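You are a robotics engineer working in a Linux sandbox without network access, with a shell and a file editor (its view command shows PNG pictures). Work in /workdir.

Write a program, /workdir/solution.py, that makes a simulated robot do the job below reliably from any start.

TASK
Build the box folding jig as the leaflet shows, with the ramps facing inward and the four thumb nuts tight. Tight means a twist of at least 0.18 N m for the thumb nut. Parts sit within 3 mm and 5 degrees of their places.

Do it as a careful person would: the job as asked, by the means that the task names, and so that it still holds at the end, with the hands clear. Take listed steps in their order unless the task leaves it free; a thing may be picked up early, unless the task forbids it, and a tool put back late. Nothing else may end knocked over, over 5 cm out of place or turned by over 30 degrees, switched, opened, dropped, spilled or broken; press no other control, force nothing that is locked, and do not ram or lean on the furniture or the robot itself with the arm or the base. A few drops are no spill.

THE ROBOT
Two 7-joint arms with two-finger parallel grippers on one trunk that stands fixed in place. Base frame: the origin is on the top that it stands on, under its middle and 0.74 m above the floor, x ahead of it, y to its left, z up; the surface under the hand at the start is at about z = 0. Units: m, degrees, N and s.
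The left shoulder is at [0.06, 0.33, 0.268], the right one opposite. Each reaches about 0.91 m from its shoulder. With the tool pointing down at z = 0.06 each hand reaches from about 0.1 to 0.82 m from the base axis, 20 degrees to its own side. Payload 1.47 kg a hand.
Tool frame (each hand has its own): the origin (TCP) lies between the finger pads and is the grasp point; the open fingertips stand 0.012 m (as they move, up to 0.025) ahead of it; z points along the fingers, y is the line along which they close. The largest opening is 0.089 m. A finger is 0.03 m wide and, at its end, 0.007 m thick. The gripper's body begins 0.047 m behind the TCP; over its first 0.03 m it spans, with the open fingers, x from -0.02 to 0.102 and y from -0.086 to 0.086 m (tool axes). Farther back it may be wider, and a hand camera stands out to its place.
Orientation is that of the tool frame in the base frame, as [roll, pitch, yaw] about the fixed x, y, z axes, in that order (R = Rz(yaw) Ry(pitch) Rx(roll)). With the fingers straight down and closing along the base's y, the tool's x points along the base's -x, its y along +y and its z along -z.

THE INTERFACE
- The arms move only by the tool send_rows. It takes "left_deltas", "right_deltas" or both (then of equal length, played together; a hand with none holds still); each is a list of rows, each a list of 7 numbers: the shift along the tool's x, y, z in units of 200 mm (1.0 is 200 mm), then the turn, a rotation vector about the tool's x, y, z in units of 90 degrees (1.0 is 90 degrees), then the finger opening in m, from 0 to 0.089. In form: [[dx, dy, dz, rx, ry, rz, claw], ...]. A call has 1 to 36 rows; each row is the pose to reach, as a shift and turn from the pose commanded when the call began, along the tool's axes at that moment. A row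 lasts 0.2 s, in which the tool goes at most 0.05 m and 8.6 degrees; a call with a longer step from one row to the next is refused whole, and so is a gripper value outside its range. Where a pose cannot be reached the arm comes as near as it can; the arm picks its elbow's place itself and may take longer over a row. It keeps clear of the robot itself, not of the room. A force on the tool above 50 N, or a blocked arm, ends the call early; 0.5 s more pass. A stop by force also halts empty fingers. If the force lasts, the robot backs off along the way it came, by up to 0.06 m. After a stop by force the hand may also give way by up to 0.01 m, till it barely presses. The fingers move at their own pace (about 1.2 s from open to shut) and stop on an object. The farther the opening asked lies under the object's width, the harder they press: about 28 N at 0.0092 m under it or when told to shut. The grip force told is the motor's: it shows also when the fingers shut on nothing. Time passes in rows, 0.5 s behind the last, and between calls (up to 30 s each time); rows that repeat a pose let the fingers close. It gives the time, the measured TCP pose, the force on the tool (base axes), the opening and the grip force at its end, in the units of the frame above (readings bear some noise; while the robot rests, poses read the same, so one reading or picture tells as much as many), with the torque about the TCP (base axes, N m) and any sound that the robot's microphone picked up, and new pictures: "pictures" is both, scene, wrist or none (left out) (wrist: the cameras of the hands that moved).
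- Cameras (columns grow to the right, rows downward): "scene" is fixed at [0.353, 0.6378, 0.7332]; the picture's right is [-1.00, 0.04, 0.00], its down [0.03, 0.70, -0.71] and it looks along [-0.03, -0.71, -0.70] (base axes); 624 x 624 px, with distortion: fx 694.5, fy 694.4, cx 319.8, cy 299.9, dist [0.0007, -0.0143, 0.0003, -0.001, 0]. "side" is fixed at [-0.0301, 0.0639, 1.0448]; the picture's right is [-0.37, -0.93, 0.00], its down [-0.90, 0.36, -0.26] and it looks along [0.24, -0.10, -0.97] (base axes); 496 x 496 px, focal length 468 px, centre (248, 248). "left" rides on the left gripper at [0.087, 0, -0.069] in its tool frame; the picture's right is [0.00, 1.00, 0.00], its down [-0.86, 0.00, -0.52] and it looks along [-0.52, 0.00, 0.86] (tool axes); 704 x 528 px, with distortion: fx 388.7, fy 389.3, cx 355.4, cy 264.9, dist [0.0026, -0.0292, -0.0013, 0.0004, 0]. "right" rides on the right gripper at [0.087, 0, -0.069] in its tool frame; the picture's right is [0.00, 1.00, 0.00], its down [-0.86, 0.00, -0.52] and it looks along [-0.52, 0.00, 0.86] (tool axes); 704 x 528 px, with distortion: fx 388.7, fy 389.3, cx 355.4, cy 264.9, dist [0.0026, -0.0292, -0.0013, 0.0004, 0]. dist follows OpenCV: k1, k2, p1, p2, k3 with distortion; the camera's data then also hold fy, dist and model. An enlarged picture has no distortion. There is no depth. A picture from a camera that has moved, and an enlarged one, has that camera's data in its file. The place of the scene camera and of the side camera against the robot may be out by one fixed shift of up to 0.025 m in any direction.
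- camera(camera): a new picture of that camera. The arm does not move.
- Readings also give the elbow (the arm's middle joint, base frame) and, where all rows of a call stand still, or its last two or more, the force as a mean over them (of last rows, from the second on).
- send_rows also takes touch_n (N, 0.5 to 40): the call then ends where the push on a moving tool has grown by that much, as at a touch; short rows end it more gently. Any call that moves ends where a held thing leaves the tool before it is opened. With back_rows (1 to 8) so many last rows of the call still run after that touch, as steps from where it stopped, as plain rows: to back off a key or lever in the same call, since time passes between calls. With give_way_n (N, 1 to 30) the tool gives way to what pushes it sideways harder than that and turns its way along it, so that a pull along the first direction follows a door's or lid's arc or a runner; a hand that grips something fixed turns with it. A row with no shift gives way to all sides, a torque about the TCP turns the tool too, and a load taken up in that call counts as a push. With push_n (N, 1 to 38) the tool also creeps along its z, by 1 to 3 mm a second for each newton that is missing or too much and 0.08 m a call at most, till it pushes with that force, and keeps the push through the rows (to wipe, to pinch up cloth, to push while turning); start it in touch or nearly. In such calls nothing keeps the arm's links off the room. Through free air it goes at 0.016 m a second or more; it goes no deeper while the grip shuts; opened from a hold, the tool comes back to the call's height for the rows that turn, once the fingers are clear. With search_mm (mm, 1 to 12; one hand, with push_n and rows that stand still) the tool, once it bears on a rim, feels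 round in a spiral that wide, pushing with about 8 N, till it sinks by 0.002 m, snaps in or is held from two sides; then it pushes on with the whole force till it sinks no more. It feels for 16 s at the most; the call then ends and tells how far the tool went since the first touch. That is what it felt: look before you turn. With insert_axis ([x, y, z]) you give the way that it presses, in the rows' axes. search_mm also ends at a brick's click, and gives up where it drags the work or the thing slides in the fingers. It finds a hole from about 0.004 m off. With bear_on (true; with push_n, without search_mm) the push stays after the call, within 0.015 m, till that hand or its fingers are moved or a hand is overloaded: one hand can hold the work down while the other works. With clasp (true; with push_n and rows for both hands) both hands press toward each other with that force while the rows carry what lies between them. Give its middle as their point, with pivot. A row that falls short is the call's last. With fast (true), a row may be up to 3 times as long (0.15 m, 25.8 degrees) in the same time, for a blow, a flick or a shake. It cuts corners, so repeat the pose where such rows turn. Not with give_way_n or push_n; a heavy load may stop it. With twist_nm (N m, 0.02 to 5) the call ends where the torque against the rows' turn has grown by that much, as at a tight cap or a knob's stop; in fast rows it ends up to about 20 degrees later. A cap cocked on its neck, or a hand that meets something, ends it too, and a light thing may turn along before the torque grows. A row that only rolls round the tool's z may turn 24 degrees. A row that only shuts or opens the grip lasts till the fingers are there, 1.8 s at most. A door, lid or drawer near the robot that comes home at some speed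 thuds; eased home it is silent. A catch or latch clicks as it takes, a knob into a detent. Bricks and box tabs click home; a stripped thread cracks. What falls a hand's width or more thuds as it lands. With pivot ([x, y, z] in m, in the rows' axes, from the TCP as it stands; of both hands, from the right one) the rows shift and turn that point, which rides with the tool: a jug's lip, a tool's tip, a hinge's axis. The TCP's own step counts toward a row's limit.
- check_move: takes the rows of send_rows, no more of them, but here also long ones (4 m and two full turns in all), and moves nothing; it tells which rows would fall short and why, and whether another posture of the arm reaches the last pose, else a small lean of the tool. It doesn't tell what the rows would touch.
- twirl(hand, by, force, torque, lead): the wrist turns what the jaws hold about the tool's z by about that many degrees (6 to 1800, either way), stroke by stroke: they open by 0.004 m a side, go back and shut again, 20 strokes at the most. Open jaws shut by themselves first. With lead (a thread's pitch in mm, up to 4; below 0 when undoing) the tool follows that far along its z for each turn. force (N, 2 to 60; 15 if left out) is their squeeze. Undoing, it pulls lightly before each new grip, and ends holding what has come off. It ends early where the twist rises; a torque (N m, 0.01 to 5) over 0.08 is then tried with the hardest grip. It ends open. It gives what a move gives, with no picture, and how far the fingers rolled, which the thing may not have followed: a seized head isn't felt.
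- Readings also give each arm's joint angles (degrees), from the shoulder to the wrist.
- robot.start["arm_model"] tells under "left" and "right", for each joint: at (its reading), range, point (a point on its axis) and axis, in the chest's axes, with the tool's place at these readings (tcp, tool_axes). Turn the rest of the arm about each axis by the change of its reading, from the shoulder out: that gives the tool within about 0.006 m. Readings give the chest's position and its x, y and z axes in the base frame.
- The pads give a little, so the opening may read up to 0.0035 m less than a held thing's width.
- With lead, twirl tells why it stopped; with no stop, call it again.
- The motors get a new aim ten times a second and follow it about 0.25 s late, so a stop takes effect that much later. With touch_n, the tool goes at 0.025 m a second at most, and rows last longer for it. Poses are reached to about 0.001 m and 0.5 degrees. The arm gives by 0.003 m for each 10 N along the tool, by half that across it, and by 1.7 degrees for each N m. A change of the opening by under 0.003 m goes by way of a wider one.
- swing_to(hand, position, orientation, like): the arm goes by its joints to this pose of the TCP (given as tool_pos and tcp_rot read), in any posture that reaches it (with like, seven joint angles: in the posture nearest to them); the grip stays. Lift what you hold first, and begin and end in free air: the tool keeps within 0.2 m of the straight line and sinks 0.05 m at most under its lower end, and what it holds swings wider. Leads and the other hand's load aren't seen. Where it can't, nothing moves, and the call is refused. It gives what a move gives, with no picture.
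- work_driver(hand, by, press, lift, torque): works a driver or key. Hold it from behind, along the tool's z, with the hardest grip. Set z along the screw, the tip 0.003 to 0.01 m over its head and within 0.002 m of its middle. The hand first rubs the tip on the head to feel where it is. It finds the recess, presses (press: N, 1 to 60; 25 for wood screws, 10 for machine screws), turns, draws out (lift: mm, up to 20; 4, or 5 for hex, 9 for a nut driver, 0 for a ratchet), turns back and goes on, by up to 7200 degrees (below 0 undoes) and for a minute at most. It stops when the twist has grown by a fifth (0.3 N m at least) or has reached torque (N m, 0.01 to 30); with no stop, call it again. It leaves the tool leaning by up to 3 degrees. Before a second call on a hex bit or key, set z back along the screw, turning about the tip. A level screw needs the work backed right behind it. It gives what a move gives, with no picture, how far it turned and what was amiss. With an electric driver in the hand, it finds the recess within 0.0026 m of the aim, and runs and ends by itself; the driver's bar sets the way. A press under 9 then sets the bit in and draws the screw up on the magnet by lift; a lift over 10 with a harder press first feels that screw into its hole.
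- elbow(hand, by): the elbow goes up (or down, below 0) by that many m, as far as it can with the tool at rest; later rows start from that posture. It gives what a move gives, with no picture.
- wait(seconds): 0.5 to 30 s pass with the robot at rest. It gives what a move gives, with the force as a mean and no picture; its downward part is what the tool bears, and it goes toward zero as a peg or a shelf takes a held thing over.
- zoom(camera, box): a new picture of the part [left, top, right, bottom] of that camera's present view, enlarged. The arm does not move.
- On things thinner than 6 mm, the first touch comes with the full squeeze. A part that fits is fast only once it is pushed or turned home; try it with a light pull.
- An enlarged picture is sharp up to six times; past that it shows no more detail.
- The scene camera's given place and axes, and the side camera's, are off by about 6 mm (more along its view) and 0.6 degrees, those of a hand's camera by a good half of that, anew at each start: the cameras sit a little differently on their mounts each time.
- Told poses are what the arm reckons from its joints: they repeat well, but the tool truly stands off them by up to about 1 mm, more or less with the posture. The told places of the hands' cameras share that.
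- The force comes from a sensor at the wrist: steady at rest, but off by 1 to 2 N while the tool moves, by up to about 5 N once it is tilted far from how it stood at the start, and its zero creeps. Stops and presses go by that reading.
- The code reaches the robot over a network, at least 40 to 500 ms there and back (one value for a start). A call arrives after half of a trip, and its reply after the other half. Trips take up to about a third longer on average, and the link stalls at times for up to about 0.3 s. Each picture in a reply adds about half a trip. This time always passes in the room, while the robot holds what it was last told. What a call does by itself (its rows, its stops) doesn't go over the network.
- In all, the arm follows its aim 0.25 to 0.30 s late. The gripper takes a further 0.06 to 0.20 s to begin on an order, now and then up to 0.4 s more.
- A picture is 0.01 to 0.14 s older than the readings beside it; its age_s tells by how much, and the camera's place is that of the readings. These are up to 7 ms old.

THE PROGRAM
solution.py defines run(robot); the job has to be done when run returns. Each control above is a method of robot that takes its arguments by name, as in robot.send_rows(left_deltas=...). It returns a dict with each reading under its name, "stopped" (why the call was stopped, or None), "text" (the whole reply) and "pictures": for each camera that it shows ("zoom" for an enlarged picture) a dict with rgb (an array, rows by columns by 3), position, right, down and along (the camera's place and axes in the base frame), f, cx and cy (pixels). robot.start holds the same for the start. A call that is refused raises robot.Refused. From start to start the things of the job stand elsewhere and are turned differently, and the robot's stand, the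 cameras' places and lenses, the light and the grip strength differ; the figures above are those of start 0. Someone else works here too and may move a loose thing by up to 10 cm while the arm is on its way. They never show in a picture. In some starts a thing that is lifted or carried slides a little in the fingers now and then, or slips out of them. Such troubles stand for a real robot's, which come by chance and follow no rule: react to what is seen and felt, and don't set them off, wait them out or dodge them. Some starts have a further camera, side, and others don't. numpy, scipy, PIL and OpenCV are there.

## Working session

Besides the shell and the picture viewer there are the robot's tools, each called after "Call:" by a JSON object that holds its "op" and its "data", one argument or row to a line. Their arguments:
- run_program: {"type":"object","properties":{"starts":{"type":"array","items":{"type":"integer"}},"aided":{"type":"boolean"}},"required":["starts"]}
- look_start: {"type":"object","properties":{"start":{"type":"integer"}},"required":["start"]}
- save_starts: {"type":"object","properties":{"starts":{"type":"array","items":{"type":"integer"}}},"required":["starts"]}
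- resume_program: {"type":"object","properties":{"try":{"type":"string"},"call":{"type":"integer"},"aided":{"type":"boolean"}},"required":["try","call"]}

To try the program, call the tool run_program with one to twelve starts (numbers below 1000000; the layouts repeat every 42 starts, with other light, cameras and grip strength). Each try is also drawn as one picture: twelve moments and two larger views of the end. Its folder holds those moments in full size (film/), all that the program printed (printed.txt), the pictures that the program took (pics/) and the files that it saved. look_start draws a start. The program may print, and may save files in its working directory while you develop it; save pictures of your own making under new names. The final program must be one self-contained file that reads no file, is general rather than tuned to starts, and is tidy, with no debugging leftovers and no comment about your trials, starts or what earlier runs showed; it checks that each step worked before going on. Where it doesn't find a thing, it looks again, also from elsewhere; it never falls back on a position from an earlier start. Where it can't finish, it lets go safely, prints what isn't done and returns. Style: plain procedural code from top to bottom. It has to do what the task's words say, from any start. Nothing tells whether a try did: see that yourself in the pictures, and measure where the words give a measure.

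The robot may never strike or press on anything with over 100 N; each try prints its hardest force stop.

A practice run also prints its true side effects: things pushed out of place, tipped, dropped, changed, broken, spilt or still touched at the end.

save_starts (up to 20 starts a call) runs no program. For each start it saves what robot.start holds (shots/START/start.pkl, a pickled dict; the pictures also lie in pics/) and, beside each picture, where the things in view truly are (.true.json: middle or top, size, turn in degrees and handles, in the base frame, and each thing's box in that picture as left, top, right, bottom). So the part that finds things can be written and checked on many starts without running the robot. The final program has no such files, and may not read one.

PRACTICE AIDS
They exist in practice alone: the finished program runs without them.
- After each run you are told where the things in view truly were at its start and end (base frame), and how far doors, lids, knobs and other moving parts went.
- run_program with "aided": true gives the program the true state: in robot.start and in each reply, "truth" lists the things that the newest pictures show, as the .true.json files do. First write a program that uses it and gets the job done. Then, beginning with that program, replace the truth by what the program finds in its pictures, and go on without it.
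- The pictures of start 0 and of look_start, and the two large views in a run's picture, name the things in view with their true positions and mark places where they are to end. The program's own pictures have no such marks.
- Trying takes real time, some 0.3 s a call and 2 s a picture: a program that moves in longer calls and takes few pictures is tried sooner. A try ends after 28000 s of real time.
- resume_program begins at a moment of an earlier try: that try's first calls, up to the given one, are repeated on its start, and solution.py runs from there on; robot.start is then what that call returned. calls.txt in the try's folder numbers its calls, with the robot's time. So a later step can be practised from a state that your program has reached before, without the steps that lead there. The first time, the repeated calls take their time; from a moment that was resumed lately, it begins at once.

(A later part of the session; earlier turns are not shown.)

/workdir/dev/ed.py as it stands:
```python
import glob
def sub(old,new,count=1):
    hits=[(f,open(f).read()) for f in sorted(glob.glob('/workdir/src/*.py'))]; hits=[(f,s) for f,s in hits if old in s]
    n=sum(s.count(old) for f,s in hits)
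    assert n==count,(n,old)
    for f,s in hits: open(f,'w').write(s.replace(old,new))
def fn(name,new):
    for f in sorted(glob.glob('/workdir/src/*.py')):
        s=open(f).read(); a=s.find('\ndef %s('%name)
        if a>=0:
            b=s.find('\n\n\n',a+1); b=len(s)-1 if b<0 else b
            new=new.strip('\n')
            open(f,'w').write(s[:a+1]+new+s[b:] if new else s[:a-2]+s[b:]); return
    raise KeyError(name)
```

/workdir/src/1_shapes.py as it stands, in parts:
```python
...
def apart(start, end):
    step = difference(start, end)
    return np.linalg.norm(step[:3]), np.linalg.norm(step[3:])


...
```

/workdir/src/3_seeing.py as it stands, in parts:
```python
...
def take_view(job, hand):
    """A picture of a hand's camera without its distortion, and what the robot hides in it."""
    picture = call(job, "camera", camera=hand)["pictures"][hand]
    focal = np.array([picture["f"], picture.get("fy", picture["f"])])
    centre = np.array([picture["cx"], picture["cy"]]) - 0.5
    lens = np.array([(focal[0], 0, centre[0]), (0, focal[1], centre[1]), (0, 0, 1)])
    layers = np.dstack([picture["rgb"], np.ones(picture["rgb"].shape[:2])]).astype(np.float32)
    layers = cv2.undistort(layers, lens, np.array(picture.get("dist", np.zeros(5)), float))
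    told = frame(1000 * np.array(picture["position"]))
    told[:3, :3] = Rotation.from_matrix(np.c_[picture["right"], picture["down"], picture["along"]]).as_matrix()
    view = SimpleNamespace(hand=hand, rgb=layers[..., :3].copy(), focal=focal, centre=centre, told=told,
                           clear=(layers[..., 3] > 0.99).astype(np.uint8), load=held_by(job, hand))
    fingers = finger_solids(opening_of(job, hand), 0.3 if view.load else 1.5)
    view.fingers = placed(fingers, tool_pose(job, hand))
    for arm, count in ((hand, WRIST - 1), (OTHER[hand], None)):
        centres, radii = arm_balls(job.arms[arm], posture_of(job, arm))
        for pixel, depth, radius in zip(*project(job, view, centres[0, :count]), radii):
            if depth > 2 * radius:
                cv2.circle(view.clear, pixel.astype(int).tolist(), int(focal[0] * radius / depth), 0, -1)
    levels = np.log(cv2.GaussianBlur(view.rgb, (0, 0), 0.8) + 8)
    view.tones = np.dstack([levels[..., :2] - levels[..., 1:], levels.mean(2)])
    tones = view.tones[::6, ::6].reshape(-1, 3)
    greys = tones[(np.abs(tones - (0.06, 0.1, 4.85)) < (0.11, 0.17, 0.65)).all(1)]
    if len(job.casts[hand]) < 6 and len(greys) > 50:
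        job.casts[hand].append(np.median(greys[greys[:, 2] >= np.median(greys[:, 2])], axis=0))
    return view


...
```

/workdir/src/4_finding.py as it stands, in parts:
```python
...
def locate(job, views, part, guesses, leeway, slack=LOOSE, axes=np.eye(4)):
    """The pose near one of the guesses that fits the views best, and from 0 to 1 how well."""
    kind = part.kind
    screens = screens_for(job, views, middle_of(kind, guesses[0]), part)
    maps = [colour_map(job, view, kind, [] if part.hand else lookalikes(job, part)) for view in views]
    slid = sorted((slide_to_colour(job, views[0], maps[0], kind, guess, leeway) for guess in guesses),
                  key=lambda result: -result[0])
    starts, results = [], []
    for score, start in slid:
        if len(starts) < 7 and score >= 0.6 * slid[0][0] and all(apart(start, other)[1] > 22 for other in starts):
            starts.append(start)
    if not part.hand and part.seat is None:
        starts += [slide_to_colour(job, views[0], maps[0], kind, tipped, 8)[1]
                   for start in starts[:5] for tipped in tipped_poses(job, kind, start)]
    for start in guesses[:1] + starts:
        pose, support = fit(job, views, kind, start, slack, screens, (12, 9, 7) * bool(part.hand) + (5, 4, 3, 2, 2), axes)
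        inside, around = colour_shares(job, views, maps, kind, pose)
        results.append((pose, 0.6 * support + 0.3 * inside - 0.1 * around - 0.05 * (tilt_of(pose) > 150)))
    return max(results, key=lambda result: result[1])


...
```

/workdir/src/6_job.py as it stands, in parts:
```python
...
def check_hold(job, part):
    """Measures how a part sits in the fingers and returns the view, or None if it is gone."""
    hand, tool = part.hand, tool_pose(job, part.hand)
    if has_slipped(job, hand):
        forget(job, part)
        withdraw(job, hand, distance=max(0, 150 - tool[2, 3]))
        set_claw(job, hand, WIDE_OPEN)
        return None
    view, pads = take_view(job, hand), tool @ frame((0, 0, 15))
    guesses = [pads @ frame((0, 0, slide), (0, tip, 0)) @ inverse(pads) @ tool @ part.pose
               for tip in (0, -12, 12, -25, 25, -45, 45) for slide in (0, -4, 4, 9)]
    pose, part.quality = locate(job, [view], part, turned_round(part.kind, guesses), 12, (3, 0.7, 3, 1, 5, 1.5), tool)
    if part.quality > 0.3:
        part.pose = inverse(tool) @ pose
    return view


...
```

```bash
cd /workdir && sed -n 200,470p src/6_job.py; cat mk.sh; cat dev/guard.py; cat dev/heldpert.py
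```

```text
            return
        if way.hand == looked.hand and apart(way.entry, looked.entry)[0] < 20:
            break
    if not go_to(job, way):
        return
    if take_hold(job, part, way):
        part.hand, part.pose, part.width = way.hand, inverse(way.grip.pose), way.grip.width
    withdraw(job, way.hand, way.up)
    if not part.hand:
        set_claw(job, way.hand, WIDE_OPEN)


def release(job, part, direction=(0, 0, 1)):
    hand = part.hand
    part.pose, part.hand, part.views = pose_of(job, part), None, []
    set_claw(job, hand, max(part.width, opening_of(job, hand)) + 7)
    withdraw(job, hand, direction)
    set_claw(job, hand, WIDE_OPEN)


def sink_onto(job, hand, goal, feel):
    """Lowers a held part by touch; if it stops early, it can feel around for the hole."""
    lag = (job.aim[hand] - tool_pose(job, hand))[:2, 3]
    glide(job, hand, frame((*lag, -1.5)) @ goal, 3, touch_n=4)
    if feel and tool_pose(job, hand)[2, 3] - goal[2, 3] > 2.5 and not has_slipped(job, hand):
        send(job, hand, np.zeros((2, 6)), push_n=8, search_mm=3, insert_axis=(-job.aim[hand][2, :3]).tolist())


def fit_in_place(job, part, way, seat):
    """Carries a part over its pins or its stud, lines it up by sight, lowers it and lets go."""
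    hand, place = way.hand, inverse(job.base) @ way.pose
    if not go_to(job, way):
        return
    for attempt in range(3):
        for height in (HOVER[part.kind], None):
            view = check_hold(job, part)
            if view is None:
                return
            if not follow_base(job, [view]) and height:
                find_base_again(job)
                return
            goal = job.base @ place @ inverse(part.pose)
            if np.greater(apart(goal, way.tool), (6, 8)).any():
                glide(job, hand, way.entry)
                return
            if height:
                glide(job, hand, raised(goal, height), 12)
        sink_onto(job, hand, goal, attempt > 0)
        if not check_hold(job, part):
            return
        if sits_in(job, part.kind, pose_of(job, part), seat):
            release(job, part)
            part.pose, part.seat = place, seat
            views = [take_view(job, hand)]
            follow_base(job, views)
            check_seat(job, part, views)
            return
        glide(job, hand, raised(goal, LIFT), 15)
    job.missed.append(way.tool)
    put_aside(job, part)


def put_aside(job, part, rolls=(0, 90, -90, 180)):
    """Lays a held part down at a free place, where either hand can take it afresh."""
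    for roll in rolls:
        for way in ways(job, part.hand, part, free_places(job, part, roll), [present_grip(part)], (10,))[:3]:
            if go_to(job, way):
                if check_hold(job, part):
                    glide(job, way.hand, raised(way.pose @ inverse(part.pose), -2), 4, touch_n=5)
                    release(job, part, way.up)
                return True
    return False


def meetings(job, part):
    """Pairs of ways, the best first, by which both hands can hold a part in the air."""
    giver, taker, solids = part.hand, OTHER[part.hand], obstacles(job, part)
    held, pairs = present_grip(part), []
    for extra, grip in second_grips(part.kind, held)[:3]:
        level = Rotation.align_vectors([(0, 0, -1)], [held.pose[:3, 2] + grip.pose[:3, 2]])[0].as_rotvec(degrees=True)
        poses = np.array([frame((x, y, z), (0, 0, yaw)) @ frame(turn=level) @ frame(-SHAPES[part.kind].middle)
                          for x, y, z, yaw in product((280, 370), (-60, 60), (170, 260), range(0, 360, 30))])
        gives, takes = poses @ held.pose, poses @ grip.pose
        entries = takes @ frame((0, 0, -LIFT))
        give_costs, give_postures = reach_options(job, giver, gives, gives @ frame((0, 0, -LIFT)), solids, None)
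        take_costs, take_postures = reach_options(job, taker, entries, takes, solids, None)
        first, radii = arm_balls(job.arms[giver], give_postures)
        second, _ = arm_balls(job.arms[taker], solve_arm(job.arms[taker], takes, take_postures)[0])
        room = np.minimum(ball_gap(first[:, :HAND], radii[:HAND], second, radii),
                          ball_gap(second[:, :HAND], radii[:HAND], first, radii))
        for k, cost in enumerate(extra + give_costs + take_costs + np.clip(120 - room, 0, None) / 15):
            if cost < 30 and room[k] > 40:
                pairs.append((cost, SimpleNamespace(hand=giver, entry=gives[k], posture=give_postures[k]),
                              SimpleNamespace(hand=taker, entry=entries[k], posture=take_postures[k], grip=grip,
                                              opening=grip.width + 20)))
    return sorted(pairs, key=lambda pair: pair[0])


def hand_over(job, part):
    """Passes a part that was picked up on its side to the other hand, which takes it upright."""
    for _, give, take in meetings(job, part)[:3]:
        if not (go_to(job, give) and travel(job, take.hand, take.posture, take.entry, clear_other=False)):
            continue
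        if not check_hold(job, part):
            return True
        take.tool = min((pose @ take.grip.pose for pose in turned_round(part.kind, [pose_of(job, part)])),
                        key=lambda tool: apart(tool, take.entry)[1])
        entry = take.tool @ frame((0, 0, -LIFT))
        if np.less(apart(entry, take.entry), (25, 15)).all() and glide(job, take.hand, entry):
            if take_hold(job, part, take):
                pose = inverse(tool_pose(job, take.hand)) @ pose_of(job, part)
                release(job, part, -give.entry[:3, 2])
                part.hand, part.pose, part.width = take.hand, pose, take.grip.width
                park(job, give.hand)
                return True
            glide(job, take.hand, entry)
            set_claw(job, take.hand, WIDE_OPEN)
        park(job, take.hand)
        break
    return False


def deliver(job, part, kind):
    """Takes a held part to a seat, or one step nearer to that."""
    if not check_hold(job, part):
        return
    targets = seat_poses(job, kind) if part.kind == kind and part.quality > 0.3 else []
    options = ways(job, part.hand, part, targets, [present_grip(part)], (7,))
    if options:
        fit_in_place(job, part, options[0], free_seats(job, kind)[options[0].index])
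    elif not (put_aside(job, part, (0,)) or hand_over(job, part) or put_aside(job, part)):
        raise GiveUp(f"a {part.kind} could not be set down")


def fetch(job, kind):
    """Picks up a part of a kind, or else a part that lies in the way of one."""
    parts, targets, plans = loose_parts(job, [kind]), seat_poses(job, kind), []
    if not parts:
        search(job, kind)
        return
    for part in sorted(parts, key=lambda part: part.misses - part.quality - 2 * (part.pose[2, 3] > 25)):
        way = best_pick(job, part, targets)
        if way:
            plans.append((way.cost + 10 * part.misses, part, way, targets))
            if way.cost < 15:
                break
    if not plans:
        for other in loose_parts(job, set(PARTS) - {kind}):
            distance = min(apart(other.pose, part.pose)[0] for part in parts)
            way = best_pick(job, other, []) if distance < 150 else None
            if way:
                plans.append((distance, other, way, []))
    if not plans:
        job.blocked += 1
        if job.blocked > 2:
            raise GiveUp(f"no hand can get hold of a {kind}")
        for part in parts:
            forget(job, part)
        return
    _, part, way, targets = min(plans, key=lambda plan: plan[0])
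    pick_up(job, part, way, targets)
    part.misses += not part.hand


def turning_ways(job, nut):
    """The ways, cheapest first, to stand over a nut, each with the longest stroke that keeps the hand clear."""
    solids, yaws, found = obstacles(job, nut), np.arange(0, 360, 15), []
    tools = job.base @ raised(SEATS["nut"][nut.seat], 22) @ np.array([spin(yaw) @ POINT_DOWN for yaw in yaws])
    for hand in HANDS:
        costs, postures = reach_options(job, hand, raised(tools, LIFT), tools, solids)
        for k in np.flatnonzero(costs < 25):
            turned = solve_arm(job.arms[hand], tools[k:k + 1], postures[k:k + 1])[0] + np.outer(yaws - 180, np.eye(7)[6])
            cramped = np.abs(yaws - 180)[arm_gaps(job, hand, turned, solids, PARK_POSTURE).min(0) < 4]
            stroke = int(cramped.min(initial=735) - 15)
            if stroke >= 30:
                found.append(SimpleNamespace(
                    hand=hand, tool=tools[k], entry=raised(tools[k], LIFT), posture=postures[k], stroke=stroke,
                    cost=costs[k] + 300 / stroke + apart(tool_pose(job, hand), tools[k])[0] / 100))
    return sorted(found, key=lambda way: way.cost)


def tighten(job, nut):
    """Runs a nut down its stud till the twist is reached."""
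    options = turning_ways(job, nut)
    job.tightenings += 1
    if not options or job.tightenings > 14:
        raise GiveUp("a thumb nut could not be tightened")
    way = options[0]
    hand, place = way.hand, inverse(job.base) @ way.tool
    if not go_to(job, way):
        return
    if not follow_base(job, [take_view(job, hand)]):
        find_base_again(job)
        return
    set_claw(job, hand, 42)
    for _ in range(2880 // way.stroke):
        if nut.tight or not glide(job, hand, job.base @ place, 5, touch_n=8):
            break
        reply = call(job, "twirl", hand=hand, by=way.stroke, lead=THREAD_PITCH, torque=NUT_TORQUE)
        job.aim[hand] = tool_pose(job, hand)
        nut.tight = "torque asked for" in (reply["stopped"] or "")
    withdraw(job, hand)
    set_claw(job, hand, WIDE_OPEN)
    nut.pose = raised(SEATS["nut"][nut.seat], -THREAD_LENGTH * nut.tight)
    views = [take_view(job, hand)]
    follow_base(job, views)
    check_seat(job, nut, views)


# ---------------------------------------------------------------- the job

def complete(job, kind):
    """Does one step of the leaflet: whatever comes next, till a look shows all parts of a kind in place."""
    job.refused, job.missed, job.blocked = [], [], 0
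    for _ in range(20 + 10 * PARTS[kind]):
        held = [part for part in job.parts if part.hand]
        slack = [part for part in job.parts if part.kind == kind == "nut" and part.seat is not None and not part.tight]
        if held:
            deliver(job, held[0], kind)
        elif slack:
            tighten(job, slack[0])
        elif free_seats(job, kind):
            fetch(job, kind)
        elif inspect(job, [kind]):
            return
    raise GiveUp("too many attempts were needed")


def leave(job):
    """Sets down whatever is still held and takes both hands away from the work."""
    for hand in HANDS:
        part = held_by(job, hand)
        if part and not put_aside(job, part):
            park(job, hand)
            glide(job, hand, raised(job.aim[hand], 25 - job.aim[hand][2, 3]), 10, touch_n=4)
            release(job, part)
        park(job, hand)


def begin(robot):
    job = SimpleNamespace(robot=robot, reading=robot.start, calls=0, base=None, parts=[], corner=None, leaflet=[],
                          boards=[], refused=[], missed=[], blocked=0, tightenings=0, last_seen=(320, 0))
    job.arms = {hand: read_arm(robot.start, hand) for hand in HANDS}
    job.aim = {hand: tool_pose(job, hand) for hand in HANDS}
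    job.claw = {hand: WIDE_OPEN for hand in HANDS}
    job.mounts = {hand: np.eye(4) for hand in HANDS}
    job.casts = {hand: [] for hand in HANDS}
    return job


def run(robot):
    job = begin(robot)
    try:
        survey(job)
        for kind in PARTS:
            complete(job, kind)
        if not inspect(job, PARTS):
            raise GiveUp("the last look showed a part out of place")
        print("The jig is built and its four thumb nuts are tight.")
    except (GiveUp, robot.Refused) as reason:
        missing = [f"{len(free_seats(job, kind))} x {kind}" for kind in PARTS if free_seats(job, kind)]
        print(f"Not finished: {reason}. Not in place: {', '.join(missing) or 'nothing'}. "
              f"Tight thumb nuts: {sum(part.tight for part in job.parts)} of 4.")
    leave(job)
#!/bin/bash
# mk.sh limit extra...
L=$1; shift
cat src/*.py > solution.py; sed "s/LIMIT_S/$L/" dev/guard.py >> solution.py; for f in "$@"; do cat $f >> solution.py; done
python3 -m py_compile solution.py; grep -nE "^ *while " solution.py


# ---- dev only
import time as _time, pickle as _pickle, traceback as _tb
np.set_printoptions(precision=1,suppress=True,linewidth=200)
_T0=_time.time(); _LIMIT=LIMIT_S; _LOG=open('log.txt','w')
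def _log(*a): print(*a,file=_LOG,flush=True)
def _lite(job):
    d={k:v for k,v in vars(job).items() if k!='robot'}
    d['reading']={x:y for x,y in job.reading.items() if x not in('pictures','truth')}
    d['parts']=[SimpleNamespace(**{**vars(p),'views':[]}) for p in job.parts]; return d
_begin=begin
def begin(robot):
    global _T0
    _T0=_time.time(); return _begin(robot)
_call=call
def call(job,name,**a):
    if _time.time()-_T0>_LIMIT: _log('DEV TIME BUDGET'); raise SystemExit('dev time budget')
    t=_time.time()
    try: r=_call(job,name,**a)
    except job.robot.Refused as e:
        _log('#%d REFUSED'%job.calls,name,np.array(a.get('position',0))*1000,np.round(a.get('like',0)),str(e)[:200]); raise
    hand=a.get('hand') or ('left' if 'left_deltas' in a else 'right')
    if name in('camera','zoom'):
        c=dict(list(r['pictures'].values())[0]); c['rgb']=cv2.imencode('.jpg',c['rgb'],[1,96,cv2.IMWRITE_JPEG_SAMPLING_FACTOR,cv2.IMWRITE_JPEG_SAMPLING_FACTOR_444])[1]
        _pickle.dump(dict(pic=c,args=a,truth=r.get('truth'),job=_lite(job)),open('v%04d.pkl'%job.calls,'wb'))
        _log('#%d %s %s [%.1f/%d]'%(job.calls,name,a['camera'],_time.time()-t,_time.time()-_T0))
    elif hand+'_tool_pos' in r:
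        extra=[l[:170] for l in r['text'].split('\n') if not l.startswith(('time','left_','right_','chest','left j','right j','head'))]
        off=' off %d'%np.abs(np.array(a['like'])-r[hand+'_joint angles']).max() if 'like' in a else ''
        _log('#%d %s %s t=%s'%(job.calls,name[:5],hand[0],r['time']),np.round(np.array(r[hand+'_tool_pos'])*1000,1).tolist(),r[hand+'_tcp_rot'],'F',r[hand+'_ft_force'],'Tz',r[hand+'_ft_torque'][2],'w %.1f'%(1000*r[hand+'_width']),('q %s%s'%(np.round(r[hand+'_joint angles']).astype(int).tolist(),off) if off else ''),'!%s'%extra if extra else '','[%d]'%(_time.time()-_T0))
    return r
def _ps(job,p):
    P=pose_of(job,p); return '%s%s y%.0f t%.0f%s%s'%(p.kind[:2],middle_of(p.kind,P),yaw_of(P),tilt_of(P),' in '+p.hand[0] if p.hand else '',' seat%d'%p.seat if p.seat is not None else '')
def _wrap(name,pre=None,post=None):
    f=globals()[name]
    def g(job,*a,**k):
        if pre: _log('>',name,pre(job,*a,**k))
        r=f(job,*a,**k)
        if post:
            s=post(r,job,*a,**k)
            if s: _log('  <',name,s)
        return r
    globals()[name]=g
_wrap('survey',None,lambda r,job:'base %s %.1f '%(job.base[:3,3],yaw_of(job.base))+str([difference(np.eye(4),m) for m in job.mounts.values()])+'; '.join(_ps(job,p)+' q%.2f'%p.quality for p in job.parts))
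_wrap('pick_up',lambda job,p,w,t:_ps(job,p)+' %s cost %.1f grip %.1f'%(w.hand,w.cost,w.grip.cost),lambda r,job,p,*a:'' if p.hand else 'FAILED')
_wrap('locate',None,lambda r,job,v,p,g,*a,**k:'%s %s q%.2f %s'%(p.kind[:2],'held' if p.hand else 'loose' if p.seat is None else 'seat',r[1],difference(g[0],r[0])) if len(v)<3 and not p.hand else '')
_wrap('fit',None,lambda r,job,v,kind,g,*a,**k:'base s%.2f %s'%(r[1],difference(g,r[0])[[0,1,2,5]]) if kind=='base' else '')
_wrap('check_seat',None,lambda r,job,p,v:'' if r else 'NOT SEATED')
_ch=check_hold
def check_hold(job,p):
    b=p.pose; r=_ch(job,p); _log('  < hold',('q%.2f %s %.1f'%(p.quality,middle_of(p.kind,p.pose)-middle_of(p.kind,b),apart(b,p.pose)[1])+(' SLID' if np.linalg.norm(middle_of(p.kind,p.pose)-middle_of(p.kind,b))>3 or apart(b,p.pose)[1]>4 else '')) if r else 'SLIPPED'); return r
_wrap('look_again',None,lambda r,job,h,p:_ps(job,p) if r else 'GONE')
_wrap('sink_onto',None,lambda r,job,h,g,f:'%s %s'%('ok' if (tool_pose(job,h)-g)[2,3]<2.5 else 'STUCK',(tool_pose(job,h)-g)[:3,3]))
for _n in('put_aside','hand_over','tighten','fit_in_place'): _wrap(_n,lambda job,p,*a:_ps(job,p))
for _n in('search','find_base_again'): _wrap(_n,lambda job,*a:'SEARCH %s'%(a,))
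_wrap('inspect',lambda job,k:str(list(k)))
_wrap('travel',None,lambda r,job,h,g,*a,**k:'' if r else 'NOTRAVEL %s %s'%(h,g.round()))
_run=run
def run(robot):
    try: _run(robot); _log('END',int(_time.time()-_T0))
    except Exception: _log('CRASH',_tb.format_exc()); print('CRASH')
import sys; sys.path.insert(0,'/workdir/dev')
from vlib import *
rng=np.random.default_rng(0); R={}; k=0; t0=time.time(); n=0
for folder in sys.argv[2:]:
  for f in sorted(glob.glob(folder+'/v*.pkl')):
    d=load(f); job=job_of(d); p=S.held_by(job,d['args']['camera'])
    if not p or ('011_start1' in f and int(f[-8:-4])>257): continue
    k+=1
    if k%int(sys.argv[1]): continue
    job.robot.pic=d['pic']; S.check_hold(job,p); P0=p.pose; T=S.tool_pose(job,p.hand); q0=p.quality
    tr=[np.array(t['centre'])*1000 for t in d['truth'] or [] if KIND.get(t['name'])==p.kind]; m=S.middle_of(p.kind,T@P0)
    e=(m-min(tr,key=lambda t:np.linalg.norm(t-m)))@T[:3,:3] if tr else np.zeros(3); out=[]
    for i in range(3):
        pad=S.frame((0,0,15)); p.pose=pad@S.frame((rng.uniform(-5,5),0,rng.uniform(-3,6)),(0,rng.uniform(-14,14),0))@S.inverse(pad)@P0
        S.check_hold(job,p); n+=1; dd=np.linalg.norm(S.middle_of(p.kind,p.pose)-S.middle_of(p.kind,P0)); out.append('%.1f/%.0f(%d)'%(dd,S.apart(p.pose,P0)[1],100*(p.quality-q0)))
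    print(f[-11:-4],p.kind[:2],'q%.2f'%q0,e.round(1),*out)
print((time.time()-t0)/n*.75)
```

```bash
cd /workdir && python3 - <<'E'
import sys; sys.path.insert(0,'dev')
from ed import *
sub("all(apart(start, other)[1] > 22 for other in starts):","all(apart(start, other)[1] > spacing for other in starts):")
sub("    starts, results = [], []\n    for score, start in slid:","    starts, results, spacing = [], [], 4 if part.hand else 22\n    for score, start in slid:")
sub("for tip in (0, -12, 12, -25, 25, -45, 45) for slide in (0, -4, 4, 9)]","for tip in sorted(range(-45, 46, 5), key=abs) for slide in (0, -4, 4, 9)]")
E
python3 dev/heldpert.py 5 runs/011_start* 2>&1 | tail -50
```

```text
1/v0080 lo q0.73 [-0.6 -1.  -1.1] 0.1/0(0) 0.2/0(0) 0.0/0(0)
1/v0102 sh q0.65 [-2.2  0.4  0.9] 10.1/6(-14) 1.6/1(3) 1.4/1(3)
1/v0124 sh q0.75 [-1.2  0.2  0.1] 0.0/0(0) 0.0/0(0) 0.0/0(0)
1/v0172 cl q0.86 [-2.1  1.   1. ] 0.0/0(0) 0.1/0(0) 0.3/0(0)
1/v0196 cl q0.80 [-0.8 -0.3  0.1] 0.0/0(0) 0.2/0(0) 0.0/0(0)
1/v0221 cl q0.67 [-0.5 -1.2 -0. ] 0.2/0(0) 0.0/0(0) 0.0/0(0)
9/v0061 lo q0.79 [1.8 0.2 0.3] 0.2/0(0) 0.4/0(0) 0.1/0(0)
9/v0252 lo q0.37 [11.3 -1.2 -9.6] 9.9/8(2) 10.2/180(1) 8.4/12(0)
9/v0265 lo q0.40 [ 9.1  0.8 -6.8] 3.9/1(0) 9.6/14(-2) 5.3/14(0)
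9/v0301 lo q0.86 [-1.7  0.3 -0.5] 0.0/0(0) 0.0/0(0) 0.0/0(0)
9/v0325 sh q0.73 [-0.6 -0.1 -0.3] 5.1/17(-27) 0.9/180(-14) 0.3/1(-2)
9/v0396 sh q0.78 [-0.8 -1.2  0.3] 0.0/0(0) 0.0/0(0) 0.0/0(0)
9/v0431 cl q0.64 [-0.3  0.1  0.7] 0.0/0(0) 0.1/0(0) 0.2/0(0)
4/v0047 lo q0.76 [ 1.   0.  -0.8] 0.1/0(0) 0.0/0(0) 0.0/0(0)
4/v0081 sh q0.76 [-0.5 -0.3  0.1] 0.0/0(0) 0.1/0(0) 0.1/0(0)
4/v0102 sh q0.72 [-0.6 -0.4 -0. ] 0.0/0(0) 0.2/0(0) 0.0/0(0)
4/v0144 cl q0.79 [ 0.7 -0.6  0.4] 1.3/1(0) 0.2/0(0) 0.8/1(0)
4/v0180 cl q0.85 [-0.3 -0.7  0.8] 0.0/0(0) 0.1/0(0) 0.1/0(0)
4/v0212 nu q0.84 [-1.1 -0.6  1.2] 1.1/1(2) 2.0/2(2) 1.9/2(2)
4/v0223 nu q0.83 [ 0.6 -0.1 -0.3] 0.4/0(0) 0.3/1(0) 0.2/1(0)
4/v0245 nu q0.83 [ 0.1 -0.2  0. ] 0.7/0(0) 0.8/0(0) 0.5/0(0)
4/v0268 nu q0.67 [ 0.2 -0.7 -0.2] 0.4/0(0) 1.3/1(-1) 1.1/1(0)
4/v0284 nu q0.86 [ 0.1 -0.4  0. ] 0.1/0(0) 0.0/0(0) 0.3/0(0)
4/v0305 nu q0.79 [-0.5  0.3  0.2] 0.6/0(0) 0.0/0(0) 0.3/1(0)
4/v0330 nu q0.83 [-1.7 -0.3  1.1] 1.5/1(0) 0.9/0(0) 0.8/0(0)
4/v0340 nu q0.83 [-2.7 -0.3  2.3] 2.5/1(0) 2.0/1(0) 1.4/1(0)
4/v0352 nu q0.61 [-9.2  0.4 11.5] 6.9/8(-32) 2.6/1(2) 5.8/8(-24)
4/v0388 nu q0.82 [-2.9 -0.1  0.9] 1.3/1(1) 1.5/2(0) 1.5/1(0)
0.6876711355788367
```

```bash
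cd /workdir && cat dev/held.py; python3 dev/held.py runs/011_start4 340 352 388 212; cp /tmp/o.png /tmp/o1.png; python3 dev/held.py runs/011_start29 325; grep -n -B3 -A3 "^#352" runs/011_start4/log.txt | cut -c1-220
```

```text
import sys; sys.path.insert(0,'/workdir/dev')
from vlib import *
def crop(job,v,im,P,kind,sc,r=90):
    u=S.project(job,v,S.middle_of(kind,P))[0]*sc
    M=np.float32([[1,0,r*sc-u[0]],[0,1,r*sc-u[1]]]); return cv2.warpAffine(im,M,(2*r*sc,2*r*sc))
if __name__=='__main__':
    ims=[]
    for n in sys.argv[2:]:
        d=load(f'{sys.argv[1]}/v{int(n):04d}.pkl'); job=job_of(d); v=view_of(job,d)
        p=S.held_by(job,v.hand); P0=S.pose_of(job,p); job.robot.pic=d['pic']
        S.check_hold(job,p); P1=S.pose_of(job,p)
        tr=[t for t in d['truth'] if KIND.get(t['name'])==p.kind]; t=min(tr,key=lambda t:np.linalg.norm(np.array(t['centre'])*1000-P0[:3,3]))
        print(n,S.middle_of(p.kind,P0),S.middle_of(p.kind,P1),np.array(t['centre'])*1000,t.get('size'))
        ims+=[crop(job,v,draw(job,v,[(p.kind,P)],3),P0,p.kind,3,75) for P in(P0,P1)]
    mont(ims,2,'/tmp/o.png')
340 [161.09 -82.19  89.24] [161.53 -81.    87.91] [163. -78.  89.] [0.03, 0.03, 0.014]
352 [369.45 -60.03 260.07] [369.34 -60.1  258.89] [382. -67. 256.] [0.03, 0.03, 0.014]
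388 [160.57 -81.13 142.07] [162.95 -88.41 149.72] [164. -91. 151.] [0.03, 0.03, 0.014]
212 [320.13 -56.51 140.92] [325.96 -51.44 148.62] [327. -51. 150.] [0.03, 0.03, 0.014]
325 [348.59  29.55 120.01] [349.58  29.88 120.26] [349.  30. 120.] [0.11, 0.03, 0.044]
570-#349 swing r t=743.0 [398.3, -77.0, 269.1] [179.5, 62.7, -30.6] F [-0.2, 0.3, -0.5] Tz 0.03 w 29.1 q [16, 21, -3, 96, 41, 112, 40] off 0  [678]
571-#350 swing l t=745.0 [438.9, 237.6, 337.9] [160.1, -25.8, 50.1] F [-0.1, 0.0, -0.8] Tz -0.04 w 88.8 q [-11, -44, 26, 144, 8, 47, 54] off 0  [679]
572-#351 swing l t=746.9 [295.2, -16.8, 315.7] [-179.5, -62.4, -30.5] F [0.1, 0.0, 0.0] Tz -0.02 w 88.8 q [18, -54, 50, 164, 14, 3, 30] off 1  [681]
573:#352 camera right [2.4/683]
574-  < locate nu held q0.65 [ 0.2  0.1  0.9 -0.2  0.1 -0. ]
575-#353 send_ l t=749.0 [295.3, -15.4, 317.0] [-179.8, -62.3, -30.3] F [-0.1, -0.2, -1.1] Tz 0.02 w 88.8   [684]
576-#354 send_ l t=751.0 [295.2, -15.7, 317.3] [179.5, -62.7, -29.7] F [0.0, -0.1, -0.4] Tz 0.01 w 48.9   [686]
```

View /tmp/o1.png

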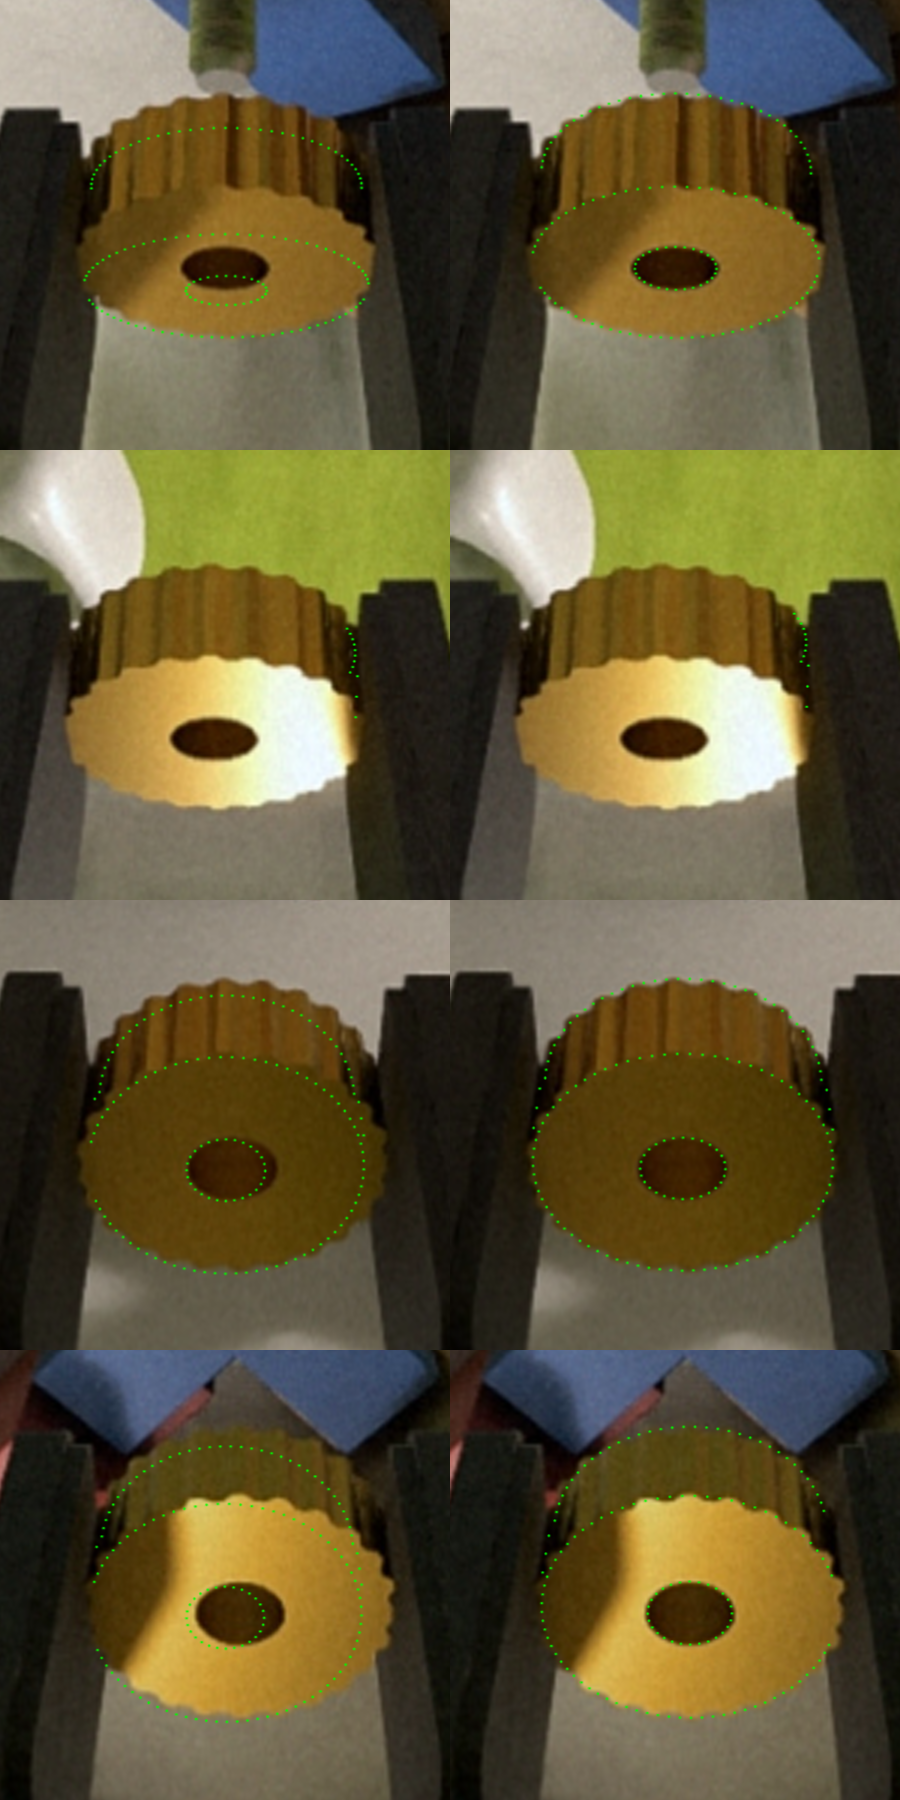

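```bash
cd /workdir && python3 - <<'E'
import sys; sys.path.insert(0,'dev')
from ed import *
sub("            if depth > 2 * radius:\n","            if depth > 2 * radius and not view.load:\n")
E
python3 dev/held.py runs/011_start4 352; ./mk.sh 2200
```

```text
352 [369.45 -60.03 260.07] [371.41 -60.86 258.33] [382. -67. 256.] [0.03, 0.03, 0.014]
```

Call:
{"op": "run_program", "data": {
  "starts": [2,4,14,22],
  "aided": true
}}

```text
start 2: the program ran to its end; ended at 1580 s after 478 calls; force stops 0; side effects: none; picture: runs/016_start2/film.png
truly, at the start (base frame, m): jig base middle [0.348, -0.27, 0.036], turned -90.0 degrees; long fence middle [0.47, -0.015, 0.034], turned -90.0 degrees; short fence middle [0.143, -0.023, 0.022], turned 112.0 degrees; long fence middle [0.37, 0.056, 0.034], turned -85.0 degrees; short fence middle [0.269, 0.045, 0.03], turned 96.0 degrees; corner clamp middle [0.451, -0.567, 0.014], turned 141.0 degrees; corner clamp middle [0.403, -0.463, 0.014], turned -56.0 degrees; corner clamp middle [0.127, -0.541, 0.006], turned -57.0 degrees; corner clamp middle [0.161, -0.18, 0.006], turned 134.0 degrees; thumb nut middle [0.622, -0.551, 0.007], turned -158.0 degrees; thumb nut middle [0.557, -0.521, 0.007], turned 140.0 degrees; thumb nut middle [0.344, -0.716, 0.007], turned 72.0 degrees; thumb nut middle [0.265, -0.685, 0.007], turned -29.0 degrees; fence board middle [0.368, -0.015, 0.004], turned -90.0 degrees; jig leaflet middle [0.615, -0.257, 0.133], turned -91.0 degrees; clamp board middle [0.368, -0.525, 0.004], turned -90.0 degrees
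truly, at the end (base frame, m): jig base middle [0.344, -0.271, 0.036], turned -91.0 degrees; long fence middle [0.422, -0.272, 0.054], turned -91.0 degrees; short fence middle [0.346, -0.174, 0.05], turned -1.0 degrees; long fence middle [0.266, -0.27, 0.054], turned 89.0 degrees; short fence middle [0.342, -0.369, 0.05], turned 179.0 degrees; corner clamp middle [0.28, -0.184, 0.05], turned 89.0 degrees; corner clamp middle [0.408, -0.358, 0.05], turned -90.0 degrees; corner clamp middle [0.41, -0.186, 0.05], turned -3.0 degrees; corner clamp middle [0.276, -0.355, 0.05], turned 180.0 degrees; thumb nut middle [0.427, -0.172, 0.063], turned -81.0 degrees; thumb nut middle [0.423, -0.374, 0.063], turned 162.0 degrees; thumb nut middle [0.261, -0.371, 0.063], turned 143.0 degrees; thumb nut middle [0.265, -0.169, 0.063], turned 65.0 degrees; clamp board middle [0.368, -0.525, 0.004], turned -90.0 degrees
Not finished: the last look showed a part out of place. Not in place: 1 x short fence. Tight thumb nuts: 4 of 4.

start 4: the program ran to its end; ended at 1641 s after 478 calls; force stops 0; side effects: none; picture: runs/016_start4/film.png
truly, at the start (base frame, m): jig base middle [0.255, -0.17, 0.036], turned 98.0 degrees; long fence middle [0.495, 0.182, 0.033], turned -112.0 degrees; short fence middle [0.346, 0.088, 0.03], turned 86.0 degrees; long fence middle [0.216, 0.187, 0.026], turned -160.0 degrees; short fence middle [0.192, 0.038, 0.027], turned -28.0 degrees; corner clamp middle [0.422, -0.387, 0.014], turned 150.0 degrees; corner clamp middle [0.434, -0.566, 0.006], turned 89.0 degrees; corner clamp middle [0.134, -0.447, 0.006], turned 27.0 degrees; corner clamp middle [0.252, -0.416, 0.014], turned -128.0 degrees; thumb nut middle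 [0.348, -0.521, 0.012], turned -72.0 degrees; thumb nut middle [0.257, -0.579, 0.007], turned -86.0 degrees; thumb nut middle [0.269, -0.504, 0.015], turned 13.0 degrees; thumb nut middle [0.432, -0.164, 0.007], turned -46.0 degrees; jig leaflet middle [0.617, -0.181, 0.133], turned -91.0 degrees; fence board middle [0.368, 0.085, 0.004], turned -90.0 degrees; red t-shirt middle [0.09, -0.893, 0.011], its own corners (two of the hem, then the upper outer ends) [[0.118, -1.003, 0.013], [0.043, -1.002, 0.007], [0.024, -0.923, 0.009], [0.154, -0.922, 0.011]], the middle of its top edge [0.095, -1.005, 0.009], 29% lying open
truly, at the end (base frame, m): jig base middle [0.254, -0.171, 0.036], turned 99.0 degrees; long fence middle [0.178, -0.183, 0.054], turned 99.0 degrees; short fence middle [0.27, -0.268, 0.05], turned -171.0 degrees; long fence middle [0.332, -0.159, 0.054], turned -81.0 degrees; short fence middle [0.24, -0.074, 0.05], turned 9.0 degrees; corner clamp middle [0.306, -0.075, 0.05], turned 8.0 degrees; corner clamp middle [0.176, -0.097, 0.05], turned 100.0 degrees; corner clamp middle [0.333, -0.246, 0.05], turned -81.0 degrees; corner clamp middle [0.203, -0.267, 0.05], turned -172.0 degrees; thumb nut middle [0.159, -0.083, 0.063], turned -70.0 degrees; thumb nut middle [0.35, -0.258, 0.063], turned -94.0 degrees; thumb nut middle [0.19, -0.283, 0.063], turned 123.0 degrees; thumb nut middle [0.319, -0.059, 0.063], turned -24.0 degrees; clamp board middle [0.368, -0.425, 0.004], turned -90.0 degrees
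The jig is built and its four thumb nuts are tight.

start 14: the program ran to its end; ended at 1924 s after 537 calls; force stops 0; side effects: none; picture: runs/016_start14/film.png
truly, at the start (base frame, m): jig base middle [0.315, -0.064, 0.036], turned 171.0 degrees; long fence middle [0.538, 0.211, 0.031], turned 153.0 degrees; short fence middle [0.389, 0.181, 0.03], turned -88.0 degrees; long fence middle [0.271, 0.318, 0.015], turned 176.0 degrees; short fence middle [0.238, 0.164, 0.03], turned -122.0 degrees; corner clamp middle [0.408, -0.486, 0.006], turned 61.0 degrees; corner clamp middle [0.402, -0.281, 0.014], turned -90.0 degrees; corner clamp middle [0.579, -0.345, 0.006], turned 69.0 degrees; corner clamp middle [0.251, -0.244, 0.014], turned -137.0 degrees; thumb nut middle [0.331, -0.225, 0.009], turned 144.0 degrees; thumb nut middle [0.155, -0.267, 0.007], turned -76.0 degrees; thumb nut middle [0.166, -0.347, 0.007], turned 69.0 degrees; thumb nut middle [0.325, -0.463, 0.007], turned 88.0 degrees; jig leaflet middle [0.608, -0.07, 0.133], turned -90.0 degrees; fence board middle [0.355, 0.18, 0.004], turned -88.0 degrees; clamp board middle [0.368, -0.325, 0.004], turned -90.0 degrees
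truly, at the end (base frame, m): jig base middle [0.309, -0.056, 0.036], turned 169.0 degrees; long fence middle [0.324, 0.021, 0.054], turned -11.0 degrees; short fence middle [0.213, -0.037, 0.05], turned 79.0 degrees; long fence middle [0.295, -0.132, 0.054], turned 169.0 degrees; short fence middle [0.404, -0.074, 0.05], turned -101.0 degrees; corner clamp middle [0.212, -0.103, 0.05], turned 170.0 degrees; corner clamp middle [0.235, 0.025, 0.05], turned 74.0 degrees; corner clamp middle [0.407, -0.008, 0.05], turned -11.0 degrees; corner clamp middle [0.382, -0.137, 0.05], turned -101.0 degrees; thumb nut middle [0.424, 0.004, 0.063], turned 145.0 degrees; thumb nut middle [0.225, 0.043, 0.063], turned 0.0 degrees; thumb nut middle [0.194, -0.116, 0.063], turned 167.0 degrees; thumb nut middle [0.392, -0.155, 0.063], turned 170.0 degrees; clamp board middle [0.368, -0.325, 0.004], turned -90.0 degrees
Not finished: the last look showed a part out of place. Not in place: 1 x clamp. Tight thumb nuts: 4 of 4.

start 22: the program ran to its end; ended at 1479 s after 432 calls; force stops 0; side effects: none; picture: runs/016_start22/film.png
truly, at the start (base frame, m): jig base middle [0.348, 0.13, 0.036], turned -90.0 degrees; long fence middle [0.466, 0.39, 0.034], turned -91.0 degrees; short fence middle [0.399, 0.458, 0.03], turned -91.0 degrees; long fence middle [0.33, 0.394, 0.034], turned -91.0 degrees; short fence middle [0.235, 0.371, 0.03], turned -136.0 degrees; corner clamp middle [0.64, -0.123, 0.006], turned -170.0 degrees; corner clamp middle [0.217, -0.064, 0.012], turned -19.0 degrees; corner clamp middle [0.521, -0.284, 0.006], turned 161.0 degrees; corner clamp middle [0.319, -0.279, 0.006], turned 45.0 degrees; thumb nut middle [0.203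, 0.0, 0.007], turned -90.0 degrees; thumb nut middle [0.145, -0.184, 0.007], turned -108.0 degrees; thumb nut middle [0.494, -0.162, 0.015], turned -12.0 degrees; thumb nut middle [0.234, -0.203, 0.015], turned 45.0 degrees; clamp board middle [0.368, -0.125, 0.004], turned -90.0 degrees; fence board middle [0.364, 0.393, 0.004], turned -91.0 degrees; jig leaflet middle [0.621, 0.141, 0.133], turned -93.0 degrees
truly, at the end (base frame, m): jig base middle [0.347, 0.13, 0.036], turned -90.0 degrees; long fence middle [0.27, 0.13, 0.054], turned 90.0 degrees; short fence middle [0.348, 0.228, 0.05], turned 0.0 degrees; long fence middle [0.424, 0.13, 0.054], turned -90.0 degrees; short fence middle [0.346, 0.032, 0.05], turned 180.0 degrees; corner clamp middle [0.281, 0.216, 0.05], turned 89.0 degrees; corner clamp middle [0.415, 0.216, 0.05], turned 0.0 degrees; corner clamp middle [0.413, 0.044, 0.05], turned -91.0 degrees; corner clamp middle [0.281, 0.045, 0.05], turned 180.0 degrees; thumb nut middle [0.429, 0.231, 0.063], turned -14.0 degrees; thumb nut middle [0.267, 0.232, 0.063], turned 46.0 degrees; thumb nut middle [0.427, 0.029, 0.063], turned -18.0 degrees; thumb nut middle [0.265, 0.03, 0.063], turned 58.0 degrees; yellow t-shirt middle [0.3, -0.593, 0.011], its own corners (two of the hem, then the upper outer ends) [[0.328, -0.703, 0.013], [0.252, -0.702, 0.007], [0.234, -0.623, 0.009], [0.363, -0.622, 0.011]], the middle of its top edge [0.305, -0.705, 0.009], 28% lying open; fence board middle [0.364, 0.393, 0.004], turned -91.0 degrees; red t-shirt middle [0.09, -0.593, 0.011], its own corners (two of the hem, then the upper outer ends) [[0.118, -0.703, 0.013], [0.042, -0.702, 0.007], [0.024, -0.623, 0.009], [0.153, -0.622, 0.011]], the middle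 of its top edge [0.095, -0.705, 0.009], 29% lying open
The jig is built and its four thumb nuts are tight.
```

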